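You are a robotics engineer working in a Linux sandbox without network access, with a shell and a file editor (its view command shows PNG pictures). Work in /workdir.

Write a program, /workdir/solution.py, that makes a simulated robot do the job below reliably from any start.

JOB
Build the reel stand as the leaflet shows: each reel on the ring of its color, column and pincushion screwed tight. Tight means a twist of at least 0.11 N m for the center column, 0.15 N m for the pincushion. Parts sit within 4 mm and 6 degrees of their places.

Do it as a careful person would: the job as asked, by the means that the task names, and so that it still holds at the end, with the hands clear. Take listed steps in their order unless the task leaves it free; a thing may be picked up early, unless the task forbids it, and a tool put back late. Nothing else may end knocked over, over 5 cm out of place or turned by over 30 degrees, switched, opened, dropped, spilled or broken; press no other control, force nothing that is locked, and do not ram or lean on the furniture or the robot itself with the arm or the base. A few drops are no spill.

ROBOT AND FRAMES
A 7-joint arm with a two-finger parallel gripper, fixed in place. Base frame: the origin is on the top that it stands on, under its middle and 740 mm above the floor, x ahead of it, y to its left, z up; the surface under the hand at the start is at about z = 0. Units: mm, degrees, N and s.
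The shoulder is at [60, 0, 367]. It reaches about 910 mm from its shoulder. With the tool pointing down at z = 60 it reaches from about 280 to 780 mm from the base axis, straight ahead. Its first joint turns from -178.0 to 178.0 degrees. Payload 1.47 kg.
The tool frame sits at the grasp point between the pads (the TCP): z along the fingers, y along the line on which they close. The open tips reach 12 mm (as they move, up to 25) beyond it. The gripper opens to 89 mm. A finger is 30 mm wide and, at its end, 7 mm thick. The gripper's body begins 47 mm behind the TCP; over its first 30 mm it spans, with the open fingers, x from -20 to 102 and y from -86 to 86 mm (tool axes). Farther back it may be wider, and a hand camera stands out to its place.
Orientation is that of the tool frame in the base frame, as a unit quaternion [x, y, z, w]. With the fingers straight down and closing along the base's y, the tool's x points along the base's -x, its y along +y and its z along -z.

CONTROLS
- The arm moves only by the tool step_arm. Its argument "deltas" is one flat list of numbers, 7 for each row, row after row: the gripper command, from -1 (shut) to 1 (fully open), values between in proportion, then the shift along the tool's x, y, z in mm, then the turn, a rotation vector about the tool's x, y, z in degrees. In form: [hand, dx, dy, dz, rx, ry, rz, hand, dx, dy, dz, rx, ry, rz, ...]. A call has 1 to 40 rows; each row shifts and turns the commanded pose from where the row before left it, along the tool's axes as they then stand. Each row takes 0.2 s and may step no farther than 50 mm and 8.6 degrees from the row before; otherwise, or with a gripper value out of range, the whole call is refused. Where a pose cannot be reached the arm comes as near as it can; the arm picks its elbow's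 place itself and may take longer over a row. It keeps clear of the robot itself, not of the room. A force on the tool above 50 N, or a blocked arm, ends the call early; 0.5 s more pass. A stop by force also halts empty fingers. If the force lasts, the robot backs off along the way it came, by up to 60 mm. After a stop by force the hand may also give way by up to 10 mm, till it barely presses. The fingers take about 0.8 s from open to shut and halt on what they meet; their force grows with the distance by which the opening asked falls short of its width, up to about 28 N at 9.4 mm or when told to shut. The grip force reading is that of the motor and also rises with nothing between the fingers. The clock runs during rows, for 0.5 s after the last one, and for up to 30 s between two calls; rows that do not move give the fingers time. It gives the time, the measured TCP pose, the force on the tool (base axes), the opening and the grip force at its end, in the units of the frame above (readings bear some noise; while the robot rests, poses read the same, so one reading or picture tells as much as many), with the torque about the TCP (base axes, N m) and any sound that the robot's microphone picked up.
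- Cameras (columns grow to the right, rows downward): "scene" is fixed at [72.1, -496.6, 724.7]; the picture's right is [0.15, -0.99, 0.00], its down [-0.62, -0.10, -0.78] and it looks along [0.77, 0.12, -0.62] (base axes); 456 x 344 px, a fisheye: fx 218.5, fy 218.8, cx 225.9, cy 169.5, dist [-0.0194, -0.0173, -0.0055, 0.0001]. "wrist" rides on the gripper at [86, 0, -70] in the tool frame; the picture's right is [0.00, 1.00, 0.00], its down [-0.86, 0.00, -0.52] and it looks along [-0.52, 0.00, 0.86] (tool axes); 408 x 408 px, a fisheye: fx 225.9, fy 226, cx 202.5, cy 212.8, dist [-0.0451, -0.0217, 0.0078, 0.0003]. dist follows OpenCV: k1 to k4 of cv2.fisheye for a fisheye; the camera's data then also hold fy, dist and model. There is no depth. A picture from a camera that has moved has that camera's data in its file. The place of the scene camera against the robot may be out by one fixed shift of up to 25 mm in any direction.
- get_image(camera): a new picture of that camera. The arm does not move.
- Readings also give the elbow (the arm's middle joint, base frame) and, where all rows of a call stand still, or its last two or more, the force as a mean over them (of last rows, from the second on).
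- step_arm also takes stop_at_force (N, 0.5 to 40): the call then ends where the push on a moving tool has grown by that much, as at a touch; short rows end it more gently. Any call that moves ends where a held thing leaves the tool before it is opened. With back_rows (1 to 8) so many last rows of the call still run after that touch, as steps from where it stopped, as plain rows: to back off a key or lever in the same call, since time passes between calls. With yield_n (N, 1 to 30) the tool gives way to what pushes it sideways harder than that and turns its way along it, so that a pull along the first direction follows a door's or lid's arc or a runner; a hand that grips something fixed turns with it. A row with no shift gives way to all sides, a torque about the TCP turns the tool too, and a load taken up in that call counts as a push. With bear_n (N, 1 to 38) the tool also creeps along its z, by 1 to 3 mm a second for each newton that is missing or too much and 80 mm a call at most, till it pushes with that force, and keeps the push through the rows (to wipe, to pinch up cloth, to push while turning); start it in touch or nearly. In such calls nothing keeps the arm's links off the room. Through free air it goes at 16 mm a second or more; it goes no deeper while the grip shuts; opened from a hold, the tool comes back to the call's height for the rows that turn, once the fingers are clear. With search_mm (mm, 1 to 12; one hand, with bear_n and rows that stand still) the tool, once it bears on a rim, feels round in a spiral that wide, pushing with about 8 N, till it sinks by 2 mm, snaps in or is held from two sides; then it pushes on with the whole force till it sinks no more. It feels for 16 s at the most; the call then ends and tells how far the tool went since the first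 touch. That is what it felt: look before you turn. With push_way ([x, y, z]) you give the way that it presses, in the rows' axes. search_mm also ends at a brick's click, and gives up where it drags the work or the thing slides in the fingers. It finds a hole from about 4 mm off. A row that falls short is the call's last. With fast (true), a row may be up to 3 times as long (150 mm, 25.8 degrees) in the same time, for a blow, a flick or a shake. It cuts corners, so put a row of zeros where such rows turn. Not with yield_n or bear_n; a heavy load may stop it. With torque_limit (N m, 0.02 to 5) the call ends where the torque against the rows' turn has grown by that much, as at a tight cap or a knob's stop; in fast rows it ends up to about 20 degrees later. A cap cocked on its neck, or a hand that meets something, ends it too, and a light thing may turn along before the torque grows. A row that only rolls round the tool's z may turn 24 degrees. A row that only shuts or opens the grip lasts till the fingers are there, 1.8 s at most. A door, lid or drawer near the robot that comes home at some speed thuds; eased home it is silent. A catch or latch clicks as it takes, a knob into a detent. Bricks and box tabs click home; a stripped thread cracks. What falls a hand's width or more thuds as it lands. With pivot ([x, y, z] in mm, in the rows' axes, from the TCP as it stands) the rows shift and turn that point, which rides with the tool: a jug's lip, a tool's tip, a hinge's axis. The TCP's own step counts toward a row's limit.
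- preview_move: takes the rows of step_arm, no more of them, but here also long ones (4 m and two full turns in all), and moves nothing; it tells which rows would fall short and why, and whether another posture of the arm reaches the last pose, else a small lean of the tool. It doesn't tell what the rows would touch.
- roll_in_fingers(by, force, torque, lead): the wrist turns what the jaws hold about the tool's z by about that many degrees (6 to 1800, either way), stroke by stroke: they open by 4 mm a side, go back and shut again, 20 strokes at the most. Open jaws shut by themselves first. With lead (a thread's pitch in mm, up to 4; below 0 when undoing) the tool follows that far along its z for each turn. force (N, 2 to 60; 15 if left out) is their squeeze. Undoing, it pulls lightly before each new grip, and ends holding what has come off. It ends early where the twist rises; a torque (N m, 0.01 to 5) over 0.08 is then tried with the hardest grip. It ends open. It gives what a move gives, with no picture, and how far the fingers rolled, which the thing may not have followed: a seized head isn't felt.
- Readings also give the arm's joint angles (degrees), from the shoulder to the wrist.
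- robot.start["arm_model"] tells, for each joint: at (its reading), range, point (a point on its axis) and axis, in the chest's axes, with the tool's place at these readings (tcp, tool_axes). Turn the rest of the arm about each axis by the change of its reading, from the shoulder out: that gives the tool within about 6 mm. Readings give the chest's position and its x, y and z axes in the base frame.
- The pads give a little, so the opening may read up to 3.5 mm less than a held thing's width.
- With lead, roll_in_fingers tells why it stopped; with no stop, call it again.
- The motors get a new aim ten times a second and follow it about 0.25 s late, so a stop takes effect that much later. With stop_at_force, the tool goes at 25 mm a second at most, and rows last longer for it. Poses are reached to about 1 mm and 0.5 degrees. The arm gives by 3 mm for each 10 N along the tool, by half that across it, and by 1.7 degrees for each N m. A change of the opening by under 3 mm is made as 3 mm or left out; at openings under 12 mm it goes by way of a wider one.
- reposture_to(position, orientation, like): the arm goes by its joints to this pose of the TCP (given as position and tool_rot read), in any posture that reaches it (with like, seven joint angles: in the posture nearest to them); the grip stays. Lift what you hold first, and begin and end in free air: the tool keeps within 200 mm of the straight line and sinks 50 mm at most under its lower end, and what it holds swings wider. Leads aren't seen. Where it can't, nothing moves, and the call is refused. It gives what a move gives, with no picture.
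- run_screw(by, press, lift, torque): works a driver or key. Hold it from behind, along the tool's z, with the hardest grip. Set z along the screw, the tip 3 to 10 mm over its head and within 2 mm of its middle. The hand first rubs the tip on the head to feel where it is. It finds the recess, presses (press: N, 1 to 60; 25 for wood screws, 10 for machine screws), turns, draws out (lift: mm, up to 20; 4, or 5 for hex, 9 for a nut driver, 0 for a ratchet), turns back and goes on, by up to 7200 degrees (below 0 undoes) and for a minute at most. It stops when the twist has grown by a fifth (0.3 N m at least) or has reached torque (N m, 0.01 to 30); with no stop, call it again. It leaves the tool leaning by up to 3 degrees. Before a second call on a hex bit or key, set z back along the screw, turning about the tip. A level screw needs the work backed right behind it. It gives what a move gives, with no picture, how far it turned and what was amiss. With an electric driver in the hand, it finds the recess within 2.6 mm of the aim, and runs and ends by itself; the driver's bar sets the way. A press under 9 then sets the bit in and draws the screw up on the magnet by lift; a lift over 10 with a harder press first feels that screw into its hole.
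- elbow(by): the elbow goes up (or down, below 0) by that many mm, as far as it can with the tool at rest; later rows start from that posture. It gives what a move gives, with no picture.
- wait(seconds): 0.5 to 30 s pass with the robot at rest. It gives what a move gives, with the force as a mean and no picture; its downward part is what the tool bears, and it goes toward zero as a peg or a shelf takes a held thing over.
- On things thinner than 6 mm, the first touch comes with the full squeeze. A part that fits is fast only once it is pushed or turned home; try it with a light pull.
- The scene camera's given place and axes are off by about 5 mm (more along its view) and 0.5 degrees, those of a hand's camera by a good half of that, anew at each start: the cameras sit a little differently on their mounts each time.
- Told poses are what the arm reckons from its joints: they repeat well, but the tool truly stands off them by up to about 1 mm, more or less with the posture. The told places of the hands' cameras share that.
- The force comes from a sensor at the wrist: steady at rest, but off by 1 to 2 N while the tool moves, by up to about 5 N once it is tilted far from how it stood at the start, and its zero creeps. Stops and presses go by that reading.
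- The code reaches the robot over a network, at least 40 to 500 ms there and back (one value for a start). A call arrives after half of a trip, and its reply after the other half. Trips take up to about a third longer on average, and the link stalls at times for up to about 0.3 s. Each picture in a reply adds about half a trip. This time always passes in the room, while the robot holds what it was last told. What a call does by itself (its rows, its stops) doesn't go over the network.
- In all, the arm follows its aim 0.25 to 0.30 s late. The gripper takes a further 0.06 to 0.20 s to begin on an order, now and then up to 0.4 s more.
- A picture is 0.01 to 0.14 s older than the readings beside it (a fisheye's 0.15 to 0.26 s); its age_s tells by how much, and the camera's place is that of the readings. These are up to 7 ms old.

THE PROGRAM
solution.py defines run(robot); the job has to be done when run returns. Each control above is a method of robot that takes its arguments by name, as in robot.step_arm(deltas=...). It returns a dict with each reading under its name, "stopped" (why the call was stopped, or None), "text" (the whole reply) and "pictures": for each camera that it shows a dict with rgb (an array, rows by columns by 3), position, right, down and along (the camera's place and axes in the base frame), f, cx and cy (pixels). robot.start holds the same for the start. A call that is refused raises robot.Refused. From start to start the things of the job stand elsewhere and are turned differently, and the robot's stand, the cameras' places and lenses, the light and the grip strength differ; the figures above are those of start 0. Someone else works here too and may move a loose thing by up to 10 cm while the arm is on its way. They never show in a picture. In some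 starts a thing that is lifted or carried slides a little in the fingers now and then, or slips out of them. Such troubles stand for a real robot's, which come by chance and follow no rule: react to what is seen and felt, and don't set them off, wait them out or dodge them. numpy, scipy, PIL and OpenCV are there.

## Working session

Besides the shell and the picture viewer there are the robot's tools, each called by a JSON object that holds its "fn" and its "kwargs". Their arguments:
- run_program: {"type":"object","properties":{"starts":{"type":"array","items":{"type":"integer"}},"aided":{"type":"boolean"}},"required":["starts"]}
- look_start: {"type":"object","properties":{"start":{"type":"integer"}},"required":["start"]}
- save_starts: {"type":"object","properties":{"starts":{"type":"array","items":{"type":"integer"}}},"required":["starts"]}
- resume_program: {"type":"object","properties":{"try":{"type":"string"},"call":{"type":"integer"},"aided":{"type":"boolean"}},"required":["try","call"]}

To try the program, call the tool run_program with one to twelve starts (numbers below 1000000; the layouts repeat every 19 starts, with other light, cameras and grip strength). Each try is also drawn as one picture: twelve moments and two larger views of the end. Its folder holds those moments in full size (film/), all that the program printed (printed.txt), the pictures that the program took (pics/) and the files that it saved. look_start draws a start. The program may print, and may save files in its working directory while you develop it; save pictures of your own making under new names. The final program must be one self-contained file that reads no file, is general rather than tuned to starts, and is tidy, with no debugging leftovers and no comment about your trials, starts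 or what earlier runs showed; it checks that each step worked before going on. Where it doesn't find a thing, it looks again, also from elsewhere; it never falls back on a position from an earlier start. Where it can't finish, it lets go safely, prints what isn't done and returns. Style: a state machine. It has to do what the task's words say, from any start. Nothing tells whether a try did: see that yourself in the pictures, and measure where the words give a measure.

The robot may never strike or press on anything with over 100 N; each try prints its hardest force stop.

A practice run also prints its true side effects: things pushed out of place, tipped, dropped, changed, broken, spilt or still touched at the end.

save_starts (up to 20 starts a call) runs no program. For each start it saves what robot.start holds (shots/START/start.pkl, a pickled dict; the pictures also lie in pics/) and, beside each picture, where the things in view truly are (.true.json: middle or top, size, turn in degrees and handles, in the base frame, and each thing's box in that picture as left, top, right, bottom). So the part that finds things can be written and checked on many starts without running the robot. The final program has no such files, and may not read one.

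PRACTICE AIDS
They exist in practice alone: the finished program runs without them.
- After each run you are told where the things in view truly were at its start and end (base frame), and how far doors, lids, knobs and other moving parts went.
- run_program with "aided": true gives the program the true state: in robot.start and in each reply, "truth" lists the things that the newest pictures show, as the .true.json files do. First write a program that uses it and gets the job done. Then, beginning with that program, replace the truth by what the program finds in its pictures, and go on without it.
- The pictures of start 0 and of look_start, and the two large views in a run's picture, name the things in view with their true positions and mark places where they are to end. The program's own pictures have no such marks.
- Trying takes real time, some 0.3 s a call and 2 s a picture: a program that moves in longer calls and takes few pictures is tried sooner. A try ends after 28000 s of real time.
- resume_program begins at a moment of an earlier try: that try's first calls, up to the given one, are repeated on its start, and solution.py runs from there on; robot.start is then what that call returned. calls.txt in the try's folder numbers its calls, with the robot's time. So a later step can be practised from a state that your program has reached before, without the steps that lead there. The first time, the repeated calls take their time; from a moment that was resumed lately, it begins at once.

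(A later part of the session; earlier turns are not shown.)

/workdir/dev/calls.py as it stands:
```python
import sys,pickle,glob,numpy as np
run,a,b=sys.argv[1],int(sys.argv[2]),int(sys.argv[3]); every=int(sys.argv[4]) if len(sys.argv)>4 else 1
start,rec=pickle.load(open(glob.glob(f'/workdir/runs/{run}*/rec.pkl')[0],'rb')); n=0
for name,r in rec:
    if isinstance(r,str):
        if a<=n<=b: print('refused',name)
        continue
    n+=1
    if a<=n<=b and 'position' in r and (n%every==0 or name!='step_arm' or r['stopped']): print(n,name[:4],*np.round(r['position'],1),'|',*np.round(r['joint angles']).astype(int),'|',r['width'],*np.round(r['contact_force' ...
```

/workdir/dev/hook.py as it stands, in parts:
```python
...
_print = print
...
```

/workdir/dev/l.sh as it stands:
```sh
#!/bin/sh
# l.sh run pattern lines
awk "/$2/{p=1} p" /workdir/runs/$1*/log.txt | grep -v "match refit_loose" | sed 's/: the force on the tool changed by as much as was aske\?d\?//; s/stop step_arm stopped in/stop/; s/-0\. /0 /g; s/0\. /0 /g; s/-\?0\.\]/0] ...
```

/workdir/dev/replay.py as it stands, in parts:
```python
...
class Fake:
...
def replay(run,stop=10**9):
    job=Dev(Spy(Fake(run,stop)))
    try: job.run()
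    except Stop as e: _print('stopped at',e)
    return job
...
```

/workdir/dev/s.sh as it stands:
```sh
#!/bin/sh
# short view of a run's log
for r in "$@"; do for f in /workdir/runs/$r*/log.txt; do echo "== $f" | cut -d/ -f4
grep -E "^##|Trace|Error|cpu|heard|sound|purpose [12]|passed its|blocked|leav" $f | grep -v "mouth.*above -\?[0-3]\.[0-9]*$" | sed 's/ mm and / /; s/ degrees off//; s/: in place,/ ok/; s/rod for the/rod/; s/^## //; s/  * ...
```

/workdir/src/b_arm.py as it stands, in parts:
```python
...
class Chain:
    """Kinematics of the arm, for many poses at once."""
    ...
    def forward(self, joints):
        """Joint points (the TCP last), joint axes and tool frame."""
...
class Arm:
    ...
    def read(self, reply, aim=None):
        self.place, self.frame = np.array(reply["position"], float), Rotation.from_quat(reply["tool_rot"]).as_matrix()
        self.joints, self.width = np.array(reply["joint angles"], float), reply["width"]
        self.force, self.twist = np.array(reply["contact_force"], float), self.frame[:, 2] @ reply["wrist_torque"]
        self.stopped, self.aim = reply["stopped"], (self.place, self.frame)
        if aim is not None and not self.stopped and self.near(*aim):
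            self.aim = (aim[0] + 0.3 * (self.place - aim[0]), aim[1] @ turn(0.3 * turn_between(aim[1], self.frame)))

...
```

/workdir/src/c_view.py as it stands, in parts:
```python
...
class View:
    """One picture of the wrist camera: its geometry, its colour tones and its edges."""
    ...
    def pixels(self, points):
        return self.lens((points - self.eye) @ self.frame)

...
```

{"fn": "run_program", "kwargs": {"starts": [10,11,12,14,15,17], "aided": true}}

```text
start 10: the program ran to its end; ended at 1850 s after 936 calls; force stops 0; side effects: none; picture: runs/026_start10/film.png
truly, at the start (base frame, mm): brass rod middle [660.0, -330.0, 52.0], turned 0.0 degrees; cotton reel middle [747.0, -308.0, 23.0], turned 13.0 degrees; brass rod middle [610.0, -330.0, 52.0], turned 0.0 degrees; cotton reel middle [491.0, -398.0, 17.0], turned 101.0 degrees; brass rod middle [560.0, -330.0, 52.0], turned 0.0 degrees; cotton reel middle [627.0, -263.0, 31.0], turned 111.0 degrees; top plate middle [97.0, -284.0, 26.0], turned 177.0 degrees; thimble middle [151.0, -215.0, 19.0], turned -3.0 degrees; center column middle [250.0, -405.0, 13.0], turned -44.0 degrees; pincushion middle [214.0, -245.0, 31.0], turned -3.0 degrees
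truly, at the end (base frame, mm): cotton reel middle [381.0, -322.0, 49.0], turned -82.0 degrees; cotton reel middle [345.0, -260.0, 49.0], turned 163.0 degrees; top plate middle [380.0, -280.0, 95.0], turned 176.0 degrees; thimble middle [381.0, -215.0, 37.0], turned 108.0 degrees; pincushion middle [380.0, -280.0, 127.0], turned -3.0 degrees; stand foot middle [380.0, -280.0, 21.0], turned 180.0 degrees; top parts board middle [142.0, -286.0, 9.0], turned 177.0 degrees; reel board middle [610.0, -290.0, 16.0], turned 180.0 degrees; stand leaflet middle [140.0, -555.0, 133.0], turned -179.0 degrees
The reel stand is built.

start 11: the program ran to its end; ended at 1469 s after 934 calls; force stops 0; side effects: none; picture: runs/026_start11/film.png
truly, at the start (base frame, mm): brass rod middle [594.0, 198.0, 52.0], turned 45.0 degrees; cotton reel middle [511.0, 185.0, 31.0], turned 62.0 degrees; brass rod middle [559.0, 162.0, 52.0], turned 45.0 degrees; cotton reel middle [681.0, 168.0, 19.0], turned -108.0 degrees; brass rod middle [523.0, 127.0, 52.0], turned 45.0 degrees; cotton reel middle [469.0, 266.0, 26.0], turned 178.0 degrees; top plate middle [180.0, -173.0, 26.0], turned -127.0 degrees; thimble middle [153.0, -89.0, 19.0], turned 53.0 degrees; center column middle [215.0, -265.0, 21.0], turned 172.0 degrees; pincushion middle [214.0, -54.0, 31.0], turned 53.0 degrees; stand leaflet middle [364.0, -331.0, 133.0], turned -137.0 degrees; stand foot middle [361.0, 35.0, 21.0], turned -135.0 degrees; top parts board middle [207.0, -137.0, 9.0], turned -127.0 degrees
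truly, at the end (base frame, mm): cotton reel middle [371.0, 74.0, 49.0], turned 26.0 degrees; brass rod middle [371.0, 74.0, 54.0], turned 40.0 degrees; cotton reel middle [321.0, 24.0, 49.0], turned -128.0 degrees; top plate middle [360.0, 34.0, 95.0], turned -134.0 degrees; thimble middle [313.0, 81.0, 37.0], turned 170.0 degrees; pincushion middle [360.0, 35.0, 127.0], turned -93.0 degrees; stand foot middle [360.0, 35.0, 21.0], turned -135.0 degrees; reel board middle [530.0, 191.0, 16.0], turned -135.0 degrees; top parts board middle [208.0, -137.0, 9.0], turned -127.0 degrees; stand leaflet middle [364.0, -331.0, 133.0], turned -137.0 degrees; small neck band middle [708.0, 141.0, 2.0], its own corners [[626.0, 116.0, 1.0], [668.0, 65.0, 1.0], [671.0, 64.0, 2.0], [627.0, 114.0, 3.0]], 57% lying open
The reel stand is built.

start 12: the program ran to its end; ended at 1374 s after 798 calls; force stops 0; side effects: none; picture: runs/026_start12/film.png
truly, at the start (base frame, mm): brass rod middle [560.0, -330.0, 52.0], turned 0.0 degrees; cotton reel middle [511.0, -172.0, 23.0], turned 178.0 degrees; brass rod middle [510.0, -330.0, 52.0], turned 0.0 degrees; cotton reel middle [436.0, -186.0, 17.0], turned -171.0 degrees; brass rod middle [460.0, -330.0, 52.0], turned 0.0 degrees; cotton reel middle [504.0, -276.0, 31.0], turned -132.0 degrees; top plate middle [-1.0, -308.0, 26.0], turned 179.0 degrees; thimble middle [50.0, -237.0, 19.0], turned -1.0 degrees; center column middle [249.0, -407.0, 13.0], turned -89.0 degrees; pincushion middle [115.0, -265.0, 31.0], turned -1.0 degrees; reel board middle [510.0, -290.0, 16.0], turned -180.0 degrees; stand foot middle [280.0, -280.0, 21.0], turned 180.0 degrees; grey cardigan middle [809.0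, -245.0, 28.0], its own corners (two of the hem, then the upper outer ends) [[883.0, -253.0, 3.0], [730.0, -315.0, 3.0], [754.0, -244.0, 5.0], [811.0, -188.0, 2.0]], the middle of its top edge [836.0, -303.0, 2.0], 16% lying open; small neck band middle [597.0, -450.0, 2.0], its own corners [[518.0, -415.0, 1.0], [517.0, -481.0, 1.0], [518.0, -484.0, 2.0], [518.0, -418.0, 3.0]], 56% lying open
truly, at the end (base frame, mm): cotton reel middle [316.0, -260.0, 49.0], turned -51.0 degrees; brass rod middle [315.0, -259.0, 54.0], turned -10.0 degrees; cotton reel middle [281.0, -321.0, 49.0], turned -51.0 degrees; cotton reel middle [244.0, -260.0, 49.0], turned -61.0 degrees; top plate middle [280.0, -280.0, 95.0], turned -179.0 degrees; thimble middle [280.0, -216.0, 37.0], turned -112.0 degrees; center column middle [280.0, -280.0, 71.0], turned -174.0 degrees; pincushion middle [280.0, -280.0, 127.0], turned -9.0 degrees; stand foot middle [280.0, -280.0, 21.0], turned 180.0 degrees; reel board middle [510.0, -290.0, 16.0], turned 180.0 degrees; top parts board middle [44.0, -308.0, 9.0], turned 179.0 degrees; small neck band middle [597.0, -450.0, 2.0], its own corners [[518.0, -415.0, 1.0], [517.0, -481.0, 1.0], [518.0, -484.0, 2.0], [518.0, -418.0, 3.0]], 56% lying open
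The reel stand is built.

start 14: the program ran to its end; ended at 301 s after 203 calls; force stops 0; side effects: none; picture: runs/026_start14/film.png
truly, at the start (base frame, mm): brass rod middle [280.0, 510.0, 52.0], turned 90.0 degrees; cotton reel middle [174.0, 466.0, 31.0], turned -152.0 degrees; brass rod middle [280.0, 460.0, 52.0], turned 90.0 degrees; cotton reel middle [241.0, 390.0, 31.0], turned -136.0 degrees; brass rod middle [280.0, 410.0, 52.0], turned 90.0 degrees; cotton reel middle [215.0, 584.0, 17.0], turned -173.0 degrees; top plate middle [250.0, -55.0, 26.0], turned -90.0 degrees; thimble middle [178.0, -5.0, 19.0], turned 90.0 degrees; center column middle [373.0, -11.0, 13.0], turned 144.0 degrees; pincushion middle [357.0, 86.0, 28.0], turned 11.0 degrees; stand foot middle [230.0, 230.0, 21.0], turned -90.0 degrees; reel board middle [240.0, 460.0, 16.0], turned -90.0 degrees; top parts board middle [250.0, -10.0, 9.0], turned -90.0 degrees; stand leaflet middle [505.0, -8.0, 133.0], turned -94.0 degrees; small neck band middle [400.0, 548.0, 2.0], its own corners [[365.0, 468.0, 1.0], [431.0, 468.0, 1.0], [434.0, 469.0, 2.0], [367.0, 468.0, 3.0]], 56% lying open
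truly, at the end (base frame, mm): cotton reel middle [174.0, 466.0, 31.0], turned -152.0 degrees; brass rod middle [280.0, 460.0, 52.0], turned 90.0 degrees; cotton reel middle [241.0, 390.0, 31.0], turned -136.0 degrees; brass rod middle [280.0, 410.0, 52.0], turned 90.0 degrees; cotton reel middle [215.0, 584.0, 17.0], turned -173.0 degrees; top plate middle [250.0, -55.0, 26.0], turned -90.0 degrees; thimble middle [178.0, -5.0, 19.0], turned 90.0 degrees; center column middle [399.0, 10.0, 13.0], turned -9.0 degrees; pincushion middle [340.0, 110.0, 27.0], turned -22.0 degrees; stand leaflet middle [505.0, -8.0, 133.0], turned -94.0 degrees; top parts board middle [250.0, -10.0, 9.0], turned -90.0 degrees; stand foot middle [230.0, 230.0, 21.0], turned -90.0 degrees; orange shorts middle [175.0, -295.0, 42.0], its own corners (two of the hem, then the upper outer ends) [[127.0, -267.0, 1.0], [161.0, -351.0, 1.0], [213.0, -319.0, 4.0], [212.0, -269.0, 1.0]], the middle of its top edge [249.0, -275.0, 2.0], 19% lying open
Not done: centre column, rod for the green reel, rod for the red reel, rod for the blue reel, green reel, red reel, blue reel, thimble, top plate, pincushion.

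start 15: the program ran to its end; ended at 1849 s after 929 calls; force stops 0; side effects: none; picture: runs/026_start15/film.png
truly, at the start (base frame, mm): brass rod middle [330.0, 560.0, 52.0], turned 90.0 degrees; cotton reel middle [182.0, 650.0, 23.0], turned 127.0 degrees; brass rod middle [330.0, 510.0, 52.0], turned 90.0 degrees; cotton reel middle [345.0, 380.0, 17.0], turned 18.0 degrees; brass rod middle [330.0, 460.0, 52.0], turned 90.0 degrees; cotton reel middle [196.0, 491.0, 27.0], turned 125.0 degrees; top plate middle [288.0, -4.0, 26.0], turned -93.0 degrees; thimble middle [219.0, 50.0, 19.0], turned 87.0 degrees; center column middle [307.0, 180.0, 15.0], turned -68.0 degrees; pincushion middle [250.0, 113.0, 31.0], turned 87.0 degrees; stand leaflet middle [539.0, 42.0, 133.0], turned -83.0 degrees; top parts board middle [291.0, 41.0, 9.0], turned -93.0 degrees; stand foot middle [280.0, 280.0, 21.0], turned -90.0 degrees
truly, at the end (base frame, mm): cotton reel middle [258.0, 316.0, 49.0], turned -103.0 degrees; cotton reel middle [320.0, 282.0, 49.0], turned -170.0 degrees; brass rod middle [320.0, 282.0, 54.0], turned 119.0 degrees; cotton reel middle [260.0, 244.0, 49.0], turned 26.0 degrees; top plate middle [280.0, 281.0, 95.0], turned 31.0 degrees; thimble middle [215.0, 281.0, 37.0], turned -140.0 degrees; center column middle [279.0, 280.0, 71.0], turned 158.0 degrees; pincushion middle [279.0, 280.0, 127.0], turned 117.0 degrees; stand foot middle [279.0, 280.0, 21.0], turned -90.0 degrees; top parts board middle [291.0, 41.0, 9.0], turned -93.0 degrees; stand leaflet middle [539.0, 42.0, 133.0], turned -83.0 degrees; reel board middle [290.0, 510.0, 16.0], turned -90.0 degrees
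The reel stand is built.

start 17: the program ran to its end; ended at 984 s after 573 calls; force stops 0; side effects: none; picture: runs/026_start17/film.png
truly, at the start (base frame, mm): brass rod middle [637.0, 141.0, 52.0], turned 36.0 degrees; cotton reel middle [541.0, 191.0, 31.0], turned 71.0 degrees; brass rod middle [597.0, 111.0, 52.0], turned 36.0 degrees; cotton reel middle [691.0, 173.0, 27.0], turned 65.0 degrees; brass rod middle [557.0, 82.0, 52.0], turned 36.0 degrees; cotton reel middle [530.0, 266.0, 23.0], turned 151.0 degrees; top plate middle [196.0, -206.0, 26.0], turned -145.0 degrees; thimble middle [196.0, -119.0, 19.0], turned 35.0 degrees; center column middle [294.0, -239.0, 21.0], turned 30.0 degrees; pincushion middle [264.0, -103.0, 31.0], turned 35.0 degrees; stand foot middle [396.0, 0.0, 21.0], turned -135.0 degrees; reel board middle [573.0, 143.0, 16.0], turned -144.0 degrees; small neck band middle [741.0, 104.0, 2.0], its own corners [[660.0, 73.0, 1.0], [706.0, 25.0, 1.0], [709.0, 24.0, 2.0], [661.0, 70.0, 3.0]], 56% lying open
truly, at the end (base frame, mm): brass rod middle [475.0, 74.0, 3.0], turned -111.0 degrees; cotton reel middle [541.0, 191.0, 31.0], turned 71.0 degrees; brass rod middle [407.0, 40.0, 54.0], turned 42.0 degrees; cotton reel middle [691.0, 173.0, 27.0], turned 65.0 degrees; brass rod middle [424.0, -29.0, 54.0], turned -7.0 degrees; cotton reel middle [530.0, 266.0, 23.0], turned 151.0 degrees; top plate middle [196.0, -206.0, 26.0], turned -145.0 degrees; thimble middle [196.0, -119.0, 19.0], turned 35.0 degrees; center column middle [395.0, 0.0, 71.0], turned -142.0 degrees; pincushion middle [264.0, -103.0, 31.0], turned 35.0 degrees; reel board middle [574.0, 144.0, 16.0], turned -144.0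 degrees; stand foot middle [395.0, 0.0, 21.0], turned -135.0 degrees; small neck band middle [741.0, 104.0, 2.0], its own corners [[660.0, 73.0, 1.0], [706.0, 25.0, 1.0], [709.0, 24.0, 2.0], [661.0, 70.0, 3.0]], 56% lying open; top parts board middle [233.0, -180.0, 9.0], turned -145.0 degrees
Not done: rod for the blue reel, green reel, red reel, blue reel, thimble, top plate, pincushion.
```

```bash
cd /workdir; sed -i 's/|REFUSED|/|/' dev/s.sh; dev/s.sh 026 | cut -c1-900
```

```text
026_start10
P 2 [ -66. 26. 1. 133. -2. 21. -109.];P 1 [-13. 45. 1. 146. 1. -56. -1.];centre column: the arm was stopped (the held thing left the tool; the commanded pose is no;P 1 [-45. 24. 11. 136. 36. 28. 48.];SLID [ 3 0 -2] left 5;SLID [ 3 0 -3] left 4;centre column ok, 0.27 N m;heard: thud;rod green reel: the arm was stopped (the held thing left the tool; the commanded pose is n;rod green reel ok;rod red reel ok;rod blue reel ok;P 2 [-44. 44. 0. 100. -0. 36. -54.];P 1 [-13. 46. 2. 149. 0. -60. -1.];green reel ok;red reel ok;blue reel ok;thimble ok;top plate ok;pincushion ok, 0.41 N m;The reel stand is built.;cpu 100;
026_start11
P 2 [-53. 12. -6. 161. 4. 7. 36.];P 1 [ 3. 46. 2. 137. 1. -48. -1.];centre column ok, 0.32 N m;rod green reel ok;rod red reel ok;rod blue reel ok;P 2 [18. 52. -2. 86. -4. 39. 55.];P 2 [ 4. 38. -0. 135. 1. -24. 0.];P 1 [-30. 50. 21. 139. -21. -47. 4.];green reel ok;red reel ok;blue reel ok;thimble: it has moved;thimble ok;P 1 [-60. 0. 4. 166. 1. 28. 0.];top plate ok;P 1 [-16. 8. -1. 164. -4. 38. -2.];pincushion ok, 0.34 N m;The reel stand is built.;cpu 98;
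026_start12
stop reposture_to the arm was blocked (forearm on the robot's body); the commanded pose [;stop step_arm stopped in row 4: the arm was blocked (arm near the robot's body); the [ 37;centre column: the arm was stopped (stopped in row 4: the arm was blocked (arm near the ro;P 2 [-63. 28. -0. 131. 0. 20. -65.];P 1 [-60. 47. 1. 134. 0. -46. -1.];centre column ok, 0.30 N m;rod green reel ok;rod red reel ok;rod blue reel ok;P 2 [ -29. 25. 2. 137. -0. 18. -126.];P 1 [ -3. 45. 1. 147. 1. -57. -1.];green reel ok;red reel ok;blue reel ok;thimble ok;top plate ok;pincushion ok, 0.34 N m;The reel stand is built.;cpu 72;
026_start14
P 2 [ -1. 11. -2. 160. -1. 9. -56.];heard: thud;centre column: the arm was stopped (the held thing left the tool; the commanded pose is no;7 centre column: the hand cannot get at it;Not done: centre column, rod green reel, rod for the red reel, rod for the blue reel, gree;cpu 34;
026_start15
P 2 [ 21. 22. 6. 137. 10. 51. -29.];SLID [2 0 0] left 2;P 1 [105. 46. -8. 105. -95. 28. 138.];centre column ok, 0.22 N m;rod green reel ok;rod red reel ok;rod blue reel ok;P 2 [ 55. 30. -0. 124. 1. 25. 127.];P 1 [ 89. 46. 4. 147. 2. -58. -3.];green reel ok;red reel ok;blue reel ok;SLID [ 5 0 -2] left 3;SLID [-2 0 1] left 3;thimble ok;P 1 [ -1. 2. 1. 164. -3. 29. -4.];top plate ok;P 1 [ 27. 5. 3. 166. -1. 24. 1.];pincushion ok, 0.48 N m;The reel stand is built.;cpu 93;
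026_start17
P 2 [-46. 13. 1. 157. -0. 10. 15.];P 1 [ 10. 39. 19. 121. 62. 40. -130.];centre column ok, 0.28 N m;rod green reel ok;rod red reel ok;heard: thud;rod blue reel: the arm was stopped (the held thing left the tool; the commanded pose is no;7 rod blue reel: the fingers missed it;Not done: rod blue reel, green reel, red reel, blue reel, thimble, top plate, pincushion.;cpu 66;
```

```bash
cd /workdir; cmp <(cat src/*.py dev/hook.py) solution.py && echo same; dev/l.sh 026_start14 "set_down centre" 26; echo; dev/l.sh 026_start17 "insert rod for the blue" 30
```

```text
same
[81 125s] set_down centre column
 inhand [0 0 0] [0 0 0] m 0.60 T[0 0.2 -0.5] tilt 89/90
 stop reposture_to the held thing left the tool; the commanded pose is now the measured o [369.9 -16.6 149.4] [ 0.1 -0.1 0.2] [0.01, 0.01, 0.0] 0.00
 heard: thud
## centre column: the arm was stopped (the held thing left the tool; the commanded pose is now the measured one)
[86 130s] recover centre column
 letgo [ -1. -8. -2. 161. -1. 28. -56.]
[90 135s] locate centre column
[90 135s] seek centre column
 find centre column [(0.8, [398, 10, 13], 89), (0.33, [272, 266, 71], 0), (0.3, [271, 247, 71], 0)]
[103 151s] locate centre column
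 find pincushion [(0.92, [340, 109, 28], 27), (0.25, [207, 199, 31], 0), (0.23, [228, 229, 49], 0)]
 find centre column [(0.84, [398, 10, 13], 90)]
[114 169s] pick centre column
 part [398.2 10.3 13. ] T[-0.8 0.3 0 ] tilt 90/91
## centre column: the hand cannot get at it
[114 169s] recover centre column
 letgo [ 10 -4. -6. 164. -23. 15. -113.]
[118 176s] locate centre column
 find centre column [(0.84, [398, 10, 13], 90)]
[130 194s] pick centre column
 part [398.2 10.2 13. ] T[-0.8 0.2 0 ] tilt 90/91
## centre column: the hand cannot get at it
[130 194s] recover centre column
 letgo [ 6. -4. -1. 164. -22. 15. -114.]
[134 201s] locate centre column

[328 593s] insert rod for the blue reel
 stop reposture_to the held thing left the tool; the commanded pose is now the measured o [515.8 49.7 203.2] [ 0.3 -0.3 0 ] [0.06, 0.07, -0.01] 0.00
 heard: thud
## rod for the blue reel: the arm was stopped (the held thing left the tool; the commanded pose is now the measured one)
[331 598s] recover rod for the blue reel
[332 600s] locate rod for the blue reel
[332 600s] seek rod for the blue reel
 find rod [(0.72, [380, -147, 17], 72), (0.7, [474, 74, 2], 91), (0.18, [384, -118, 53], 0)]
[343 615s] locate rod for the blue reel
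 stand [-0.3 -0.1] -0.00 m 0.96 True T[ 0.6 0.2 -0.4] tilt 0/0
 find rod [(0.34, [328, -232, 18], 68), (0.17, [404, -44, 55], 2), (0.15, [410, 1, 50], 3)]
[353 632s] locate rod for the blue reel
[353 632s] seek rod for the blue reel
 find rod [(0.68, [481, 68, 6], 83), (0.64, [356, 113, 17], 71), (0.18, [373, 89, 52], 0)]
[362 649s] locate rod for the blue reel
 stand [ 0.2 -0.1] 0.10 m 0.94 True T[ 0.8 0.1 -0.4] tilt 0/0
 find rod [(0.84, [475, 75, 3], 90), (0.1, [491, 35, 49], 4), (0.07, [512, 64, 52], 3)]
[372 665s] pick rod for the blue reel
 part [474.8 74.8 2.8] T[-0.2 0.8 -0.2] tilt 90/90
 match pick rod 0.85
 stop row 12 [503.3 64. 36.3] [-1.5 1. 1.3] [-0.11, -0.15, 0.03] 21.20
## rod for the blue reel: the fingers missed it
[385 689s] recover rod for the blue reel
 letgo [ 2. 36. 4. 118. 7. 39. 20]
[389 694s] locate rod for the blue reel
 stand [0 0.1] -0.10 m 0.93 True T[ 0.8 0.1 -0.4] tilt 0/0
 find rod [(0.82, [475, 75, 3], 90), (0.21, [490, 69, 53], 2), (0.19, [507, 62, 53], 3)]
[402 713s] pick rod for the blue reel
 part [474.5 74.9 2.9] T[-0.5 0.9 -0.1] tilt 90/90
 match pick rod 0.84
```

```bash
cd /workdir; dev/l.sh 026_start12 "find_foot" 14 | cut -c1-200; python3 dev/calls.py 026_start12 28 44
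```

```text
[0 0s] find_foot centre column
 REFUSED reposture_to it found no way there; nothing moved
 stop reposture_to the arm was blocked (forearm on the robot's body); the commanded pose [ 328.9 -169.2 499.2] [-1.3 -0.3 0.6] [0.06, -0.15, 0.06] 88.
 REFUSED reposture_to it found no way there; nothing moved
 stop row 4: the arm was blocked (arm near the robot's body); the [ 379.8 -131.5 434. ] [-0.4 0.1 0.4] [0.0, -0.03, 0.02] 88.80
## centre column: the arm was stopped (stopped in row 4: the arm was blocked (arm near the robot's body); the commanded pose is now the measured one)
[6 10s] recover centre column
[6 10s] find_foot centre column
 REFUSED reposture_to it found no way there; nothing moved
 REFUSED reposture_to it found no way there; nothing moved
 REFUSED reposture_to it found no way there; nothing moved
 find foot [(1.07, [277, -281, 13], 0), (0.3, [428, -231, 13], 0)]
 REFUSED reposture_to it found no way there; nothing moved
 REFUSED reposture_to it found no way there; nothing moved
28 repo 271.6 -279.7 126.7 | -54 3 1 153 -2 24 -11 | 88.8 0 0 0 
29 repo 287.0 -263.8 126.9 | -52 2 4 155 -21 22 -88 | 88.8 0 0 0 
30 step 287.1 -263.8 126.8 | -52 2 4 155 -21 22 -88 | 88.8 0 0 0 
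32 repo 287.8 -264.5 147.6 | -51 -2 4 155 -21 26 -89 | 88.8 0 0 0 
33 repo 338.5 -287.8 147.1 | -40 14 1 131 -20 50 -55 | 88.8 0 0 0 
34 repo 389.5 -281.0 146.5 | -30 31 -2 107 -18 74 -22 | 88.8 1 1 0 
35 repo 389.7 -281.6 131.3 | -30 33 -2 107 -17 72 -22 | 88.8 0 0 0 
36 step 389.3 -281.4 131.4 | -30 33 -2 107 -17 72 -22 | 88.8 0 0 0 
38 repo 246.9 -396.4 135.7 | -56 22 -3 122 -16 51 -58 | 88.8 0 0 0 
39 repo 68.8 -435.0 152.8 | -88 10 1 138 -15 30 -94 | 88.8 0 0 0 
40 step 69.3 -435.1 152.6 | -88 10 1 138 -15 30 -94 | 88.8 0 0 0 
42 repo 85.3 -293.4 198.7 | -86 -23 -2 164 7 38 -73 | 88.8 0 0 0 
43 step 85.3 -293.4 198.8 | -86 -23 -2 164 7 38 -73 | 88.8 0 0 0 
```

```bash
cd /workdir; export OMP_NUM_THREADS=1 OPENBLAS_NUM_THREADS=1; python3 dev/calls.py 026_start12 1 22; cat > tmp/t28.py <<'E'
exec(open('/workdir/dev/replay.py').read())
ims=[]
for run in ['024_start12','024_start2','021_start7','021_start5']:
    f=Fake(run); p=f.start['pictures']['scene']; v=View(p,88,np.zeros(6)); _print(run,v.eye)
    im=cv2.resize(np.clip(p['rgb'][:,:,::-1]*1.4,0,255).astype(np.uint8),None,fx=1.3,fy=1.3,interpolation=cv2.INTER_CUBIC)
    ch=Chain(f.start['arm_model'])
    for q in v.pixels(ch.forward(np.array([f.start['joint angles']]))[0][0]): cv2.circle(im,tuple((q*1.3).astype(int)),3,(0,0,255),-1)
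    ims.append(im)
cv2.imwrite('/workdir/tmp/m.png',np.vstack([np.hstack(ims[k:k+2]) for k in (0,2)]))
E
python3 tmp/t28.py
```

```text
1 step 514.6 -142.8 248.7 | -123 -62 84 117 63 82 120 | 88.8 0 0 0 
3 repo 454.4 -119.5 391.8 | -88 -56 57 132 42 69 80 | 88.8 0 0 0 
refused reposture_to
4 step 391.7 -122.8 419.0 | -74 -63 40 145 41 66 23 | 88.8 -1 0 0 
5 repo 328.9 -169.2 499.2 | -71 -50 33 127 6 80 22 | 88.8 -1 0 1 was blocked (forearm on the robot's body);
refused reposture_to
6 step 379.8 -131.5 434.0 | -75 -61 39 141 34 70 23 | 88.8 0 0 0 in row 4: the arm was blocked (arm near th
7 step 379.8 -131.5 434.2 | -75 -61 39 141 34 70 23 | 88.8 0 0 0 
refused reposture_to
9 step 357.1 -144.2 411.8 | -76 -65 35 148 41 69 -9 | 88.8 0 0 0 
refused reposture_to
10 step 365.5 -125.2 335.2 | -74 -64 42 157 52 64 -40 | 88.8 0 0 0 
11 step 365.3 -125.4 335.5 | -74 -64 42 157 52 64 -40 | 88.8 0 0 0 
refused reposture_to
13 step 373.5 -44.7 355.7 | -70 -76 42 155 57 80 -46 | 88.8 0 0 0 
14 repo 387.3 43.8 334.7 | 6 -46 2 161 2 44 -1 | 88.8 0 0 0 
15 step 387.4 43.7 335.0 | 6 -46 2 161 2 44 -1 | 88.8 0 0 0 
refused reposture_to
17 step 364.7 -126.4 334.7 | -17 -47 -6 161 -6 44 4 | 88.8 0 0 0 
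refused reposture_to
18 step 261.3 -261.4 335.2 | -22 -52 -28 159 -33 50 25 | 88.8 0 0 0 
19 step 261.3 -261.0 335.1 | -22 -52 -28 159 -33 50 25 | 88.8 0 0 0 
21 repo 284.8 -278.6 251.1 | -38 -25 -13 158 -15 33 5 | 88.8 0 0 0 
22 repo 273.5 -278.4 126.1 | -48 2 -5 158 4 16 -16 | 88.8 0 0 0 
024_start12 [ 222.9 -475.1  568.9]
024_start2 [  51.  -471.9  577.5]
021_start7 [ 234.4 -475.5  579.7]
021_start5 [ 216.8 -485.   558.5]
```

View /workdir/tmp/m.png

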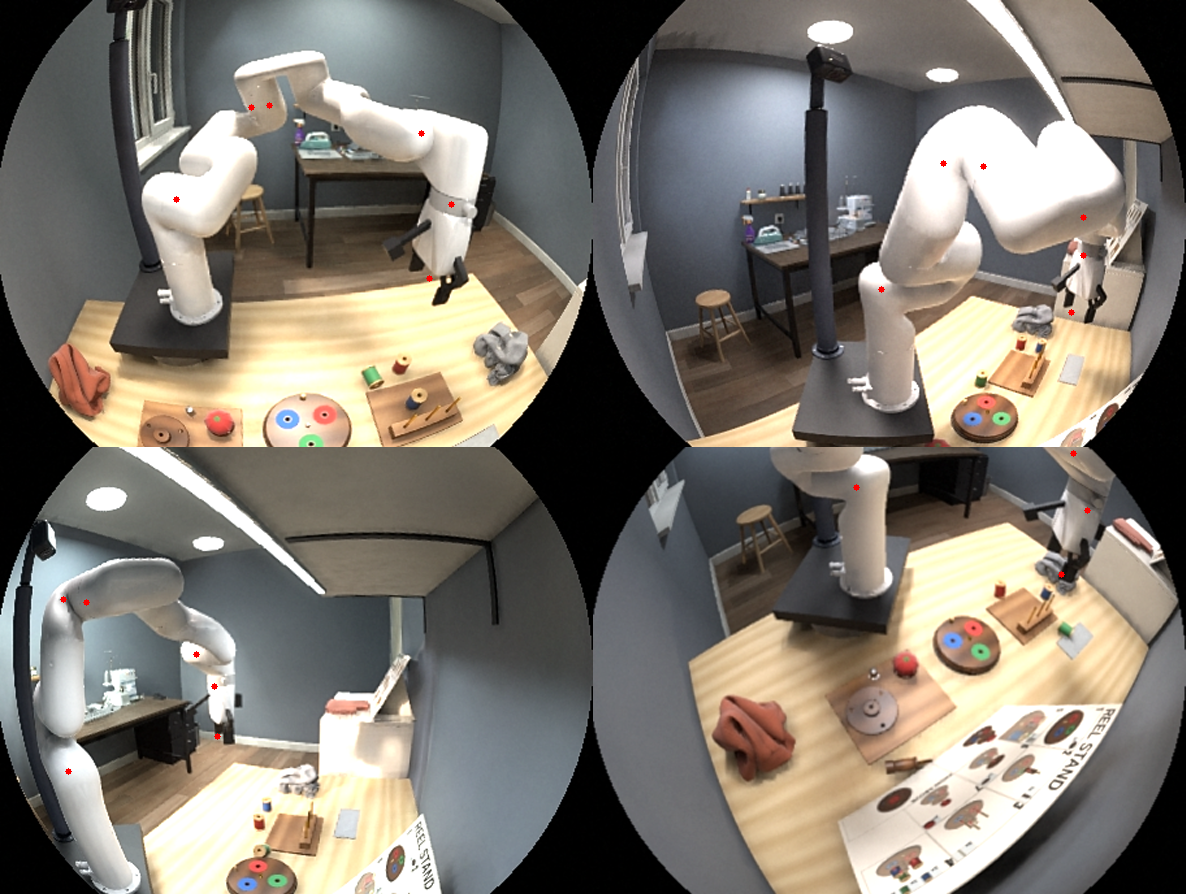

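```bash
cd /workdir && wc -l src/*.py && cat src/a_head.py src/b_arm.py
```

```text
  102 src/a_head.py
  145 src/b_arm.py
  118 src/c_view.py
  188 src/d_shape.py
   53 src/e_parts.py
  149 src/f_find.py
  320 src/g_room.py
  521 src/h_job.py
 1596 total
"""Builds the reel stand with a 7-joint arm and its wrist camera.

The program is a state machine (class Job). Each round it looks at the stand, takes the first
step of the leaflet that is not done, finds and fetches that part, fits it, and checks the result.
Parts are found by fitting their outlines to pictures from several sides.
Units are mm, degrees, N and N m; the table top is z = 0.
"""
import cv2
import numpy as np
from scipy.optimize import least_squares
from scipy.spatial.transform import Rotation

UP = np.array([0.0, 0.0, 1.0])
CAMERA = np.array([86.0, 0.0, -70.0])       # wrist camera in the tool frame
CAMERA_FRAME = np.array([[0, 1, 0], [-0.857, 0, -0.515], [-0.515, 0, 0.857]]).T
SIGHT = np.array([-0.47, 0.0, 0.883])       # its clearest line of sight, tool frame
SHOULDER = np.array([60.0, 0.0, 367.0])
FOLDED = 176.0                              # the elbow is not bent further than this
OPEN = 88.8                                 # widest opening of the fingers
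CRUISE = 105.0                              # hand and load travel above this height
HIGH = 285.0                                # above all that stands on the table


class Trouble(Exception):
    """A step did not work out and may be tried again."""


# ---------------------------------------------------------------- geometry

def length(v):
    return np.linalg.norm(v, axis=-1)


def unit(v):
    v = np.asarray(v, float)
    return v / (length(v)[..., None] + 1e-12)


def heading(degrees):
    a = np.radians(degrees)
    return np.stack([np.cos(a), np.sin(a), 0 * a], -1)


def bearing(v):
    return np.degrees(np.arctan2(v[..., 1], v[..., 0]))


def angle(a, b):
    return np.degrees(np.arccos(np.clip((unit(a) * unit(b)).sum(-1), -1, 1)))


def turn(vector):
    """Rotation matrix of a rotation vector in degrees."""
    return Rotation.from_rotvec(vector, degrees=True).as_matrix()


def turn_between(a, b):
    """Rotation vector, in the axes of a, that takes frame a to frame b."""
    return Rotation.from_matrix(np.swapaxes(a, -1, -2) @ b).as_rotvec(degrees=True)


def tipped(axis):
    """The least rotation that takes the vertical to this axis."""
    return turn(unit(np.cross(UP, axis) + [1e-9, 0, 0]) * angle(UP, axis)[..., None])


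def tool_frame(yaw, lean):
    """Fingers down with the camera toward yaw, then leaned so that the camera rises."""
    return turn(np.multiply.outer(yaw, UP)) @ np.diag([1.0, -1, -1]) @ turn(np.multiply.outer(lean, [0, 1.0, 0]))


def combos(*axes):
    """All combinations of the given values, one per row."""
    return np.stack(np.meshgrid(*axes, indexing="ij"), -1).reshape(-1, len(axes)).astype(float)


def tip_reach(opening):
    """How far the finger tips reach beyond the TCP."""
    return np.sqrt(55.0 ** 2 - (35.5 - (OPEN - opening) / 2) ** 2) - 30.0


def hand_blocks(opening):
    """The hand as boxes in the tool frame: low and high corner of each, the fingers first."""
    half, tip = opening / 2, tip_reach(opening)
    blocks = []
    for side in (-1, 1):
        for x, inner, outer, back, front in ((15, half, half + 7, tip - 14, tip),
                                             (15, half, half + 12, tip - 39, tip - 14),
                                             (14, half + 1, half + 27, tip - 60, tip - 39),
                                             (19, 20, max(half + 42, 62), -90, tip - 60)):
            blocks.append(((-x, min(side * inner, side * outer), back), (x, max(side * inner, side * outer), front)))
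    return np.array(blocks + [((-20, -50, -77), (20, 50, -47)), ((-38, -54, -190), (38, 54, -72)),
                              ((66, -20, -100), (104, 20, -58)), ((38, -9, -180), (96, 9, -100)),
                              ((-76, -24, -140), (-38, 24, -85))], float)


def block_points(block, spacing):
    """Points on the faces of a box."""
    points = combos(*(np.linspace(a, b, int((b - a) / spacing) + 2) for a, b in block.T))
    return points[((points == block[0]) | (points == block[1])).any(1)]


# ---------------------------------------------------------------- the arm

class Chain:
    """Kinematics of the arm, for many poses at once."""

    def __init__(self, model):
        points = np.array([*model["point"], model["tcp"]], float)
        axes, tool = unit(model["axis"]), np.array(model["tool_axes"], float).T
        for j, reading in enumerate(model["at"]):
            back = turn(-reading * axes[j])
            points[j + 1:] = (points[j + 1:] - points[j]) @ back.T + points[j]
            axes[j + 1:], tool = axes[j + 1:] @ back.T, back @ tool
        self.points, self.axes = points + SHOULDER * UP, axes
        self.tool = Rotation.from_matrix(tool).as_matrix()
        self.low, self.high = np.array(model["range"], float).T + np.outer([1, -1], [8, 8, 8, 0, 8, 8, 8])

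    def forward(self, joints):
        """Joint points (the TCP last), joint axes and tool frame."""
        frame, points, axes = np.eye(3)[None], [np.tile(self.points[0], (len(joints), 1))], []
        for j, axis in enumerate(self.axes):
            frame = frame @ turn(joints[:, j, None] * axis)
            axes.append(frame @ axis)
            points.append(points[-1] + frame @ (self.points[j + 1] - self.points[j]))
        return np.stack(points, 1), np.stack(axes, 1), frame @ self.tool

    def step_toward(self, joints, places, frames, weights, free, drift=0.0):
        """One step of the free joints toward the poses. Weights tell how much a miss counts: along x, y and z,
        about them, and in the fold of the elbow. Returns the new joint angles and the misses."""
        points, axes, reached = self.forward(joints)
        fold = np.minimum(FOLDED - joints[:, 3:4], 0)
        miss = np.hstack([places - points[:, 7], turn_between(np.eye(3), frames @ reached.swapaxes(1, 2)), fold]) * weights
        slope = np.concatenate([np.radians(np.cross(axes, points[:, 7:] - points[:, :7])), axes,
                                (fold[..., None] < 0) * np.eye(7)[:, 3:4]], 2) * np.outer(free, weights)
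        drift = (2 - joints) * drift
        rest = miss - (drift[:, None] @ slope)[:, 0]
        step = drift + (slope @ np.linalg.solve(slope.swapaxes(1, 2) @ slope + 1e-3 * np.eye(7), rest[..., None]))[..., 0]
        return np.clip(joints + step / np.maximum(1, abs(step).max(1, keepdims=True) / 20), self.low, self.high), miss

    def inverse(self, places, frames, joints=None):
        """Joint angles near the given ones, or else with the elbow up, and whether they reach the poses.
        Where the elbow would fold too far, it swings out to the side."""
        fresh = joints is None
        if fresh:
            joints = np.tile([0.0, 15, 0, 125, 0, 40, 0], (len(places), 1))
            joints[:, 0] = bearing(places - 250 * frames[:, :, 2] - SHOULDER)
            joints[:, 6] = (joints[:, 0] - bearing(frames[:, :, 1]) + 90) % 360 - 180
        for remaining in range(28 if fresh else 14, 0, -1):
            drift = np.array([0, 0, 0.3, 0, 0.1, 0, 0]) * (fresh and remaining > 6)
            joints, miss = self.step_toward(joints, places, frames, [0.2, 0.2, 0.2, 1, 1, 1, 0.5], np.ones(7), drift)
        return joints, (length(miss[:, :6]) < 0.3) & (joints[:, 3] < FOLDED + 3.5)

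    def raised(self, joints, height):
        """These postures with the tool lifted to a height. It may tilt for that, but the wrist never flips over."""
        points, _, frames = self.forward(joints)
        places = np.maximum(points[:, 7], [-np.inf, -np.inf, height])
        for _ in range(8):
            joints = self.step_toward(joints, places, frames, [0.6, 0.6, 2, 1, 1, 1, 6], [1, 1, 0, 1, 0, 1, 0])[0]
        return joints


class Arm:
    """Moves the tool, and keeps track of the commanded pose that the rows build on."""

    def __init__(self, robot):
        self.robot, self.chain, self.hand = robot, Chain(robot.start["arm_model"]), 1.0
        self.read(robot.start)

    def read(self, reply, aim=None):
        self.place, self.frame = np.array(reply["position"], float), Rotation.from_quat(reply["tool_rot"]).as_matrix()
        self.joints, self.width = np.array(reply["joint angles"], float), reply["width"]
        self.force, self.twist = np.array(reply["contact_force"], float), self.frame[:, 2] @ reply["wrist_torque"]
        self.stopped, self.aim = reply["stopped"], (self.place, self.frame)
        if aim is not None and not self.stopped and self.near(*aim):
            self.aim = (aim[0] + 0.3 * (self.place - aim[0]), aim[1] @ turn(0.3 * turn_between(aim[1], self.frame)))

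    def near(self, place, frame):
        return length(place - self.place) < 2.5 and length(turn_between(frame, self.frame)) < 1.5

    def follow(self, poses, step=35.0, swing=8.0, **options):
        """Runs straight from pose to pose; true if nothing stopped the tool."""
        rows, (place, frame) = [], self.aim
        for goal, goal_frame in poses:
            spin = turn_between(frame, goal_frame)
            count = int(max(length(goal - place) / step, length(spin) / swing)) + 1
            shift = (goal - place) / count
            for _ in range(count):
                row = [self.hand, *(shift @ frame), *(spin / count)]
                place, frame = place + shift, frame @ turn(spin / count)
                rows.append((row, (place, frame)))
        for first in range(0, len(rows), 40):
            batch = rows[first:first + 40]
            self.read(self.robot.step_arm(deltas=[float(x) for row, _ in batch for x in row], **options), batch[-1][1])
            if self.stopped or length(self.place - batch[-1][1][0]) > 25:
                return False
        return True

    def move(self, place, frame=None, step=35.0):
        """A straight move through free air."""
        frame = self.aim[1] if frame is None else frame
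        for _ in range(3):
            self.follow([(place, frame)], step)
            if self.stopped:
                raise Trouble(f"the arm was stopped ({self.stopped})")
            if self.near(place, frame):
                return
        raise Trouble("the arm does not reach its goal")

    def rise(self, height, step=35.0):
        """Goes straight up to a height, or as near to it as the joints allow."""
        if height > self.place[2] + 2:
            self.follow([(self.aim[0] + (height - self.place[2]) * UP, self.aim[1])], step)
            if self.stopped:
                raise Trouble(f"the arm was stopped ({self.stopped})")

    def feel(self, place, force=3.0, step=2.0, frame=None):
        """A slow straight move that ends at a touch; true if it touched."""
        return not self.follow([(place, self.aim[1] if frame is None else frame)], step, stop_at_force=force)

    def swing(self, postures):
        """Goes from posture to posture with all joints turning evenly. After a stop it goes back one leg."""
        for posture in postures:
            before = self.joints
            self.take(posture)
            if reason := self.stopped:
                self.take(before)
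                raise Trouble(f"the arm was stopped ({reason})")

    def take(self, posture):
        points, _, frames = self.chain.forward(posture[None])
        place, frame = points[0, 7], frames[0]
        try:
            self.read(self.robot.reposture_to(position=place.tolist(), like=posture.tolist(),
                                              orientation=Rotation.from_matrix(frame).as_quat().tolist()), (place, frame))
        except self.robot.Refused:
            self.move(place, frame)

    def rest(self, rows=1):
        self.read(self.robot.step_arm(deltas=[self.hand, 0, 0, 0, 0, 0, 0] * rows), self.aim)

    def grip(self, opening):
        self.hand = float(np.clip(2 * opening / OPEN - 1, -1, 1))
        self.rest(1)
        self.rest(2)
```

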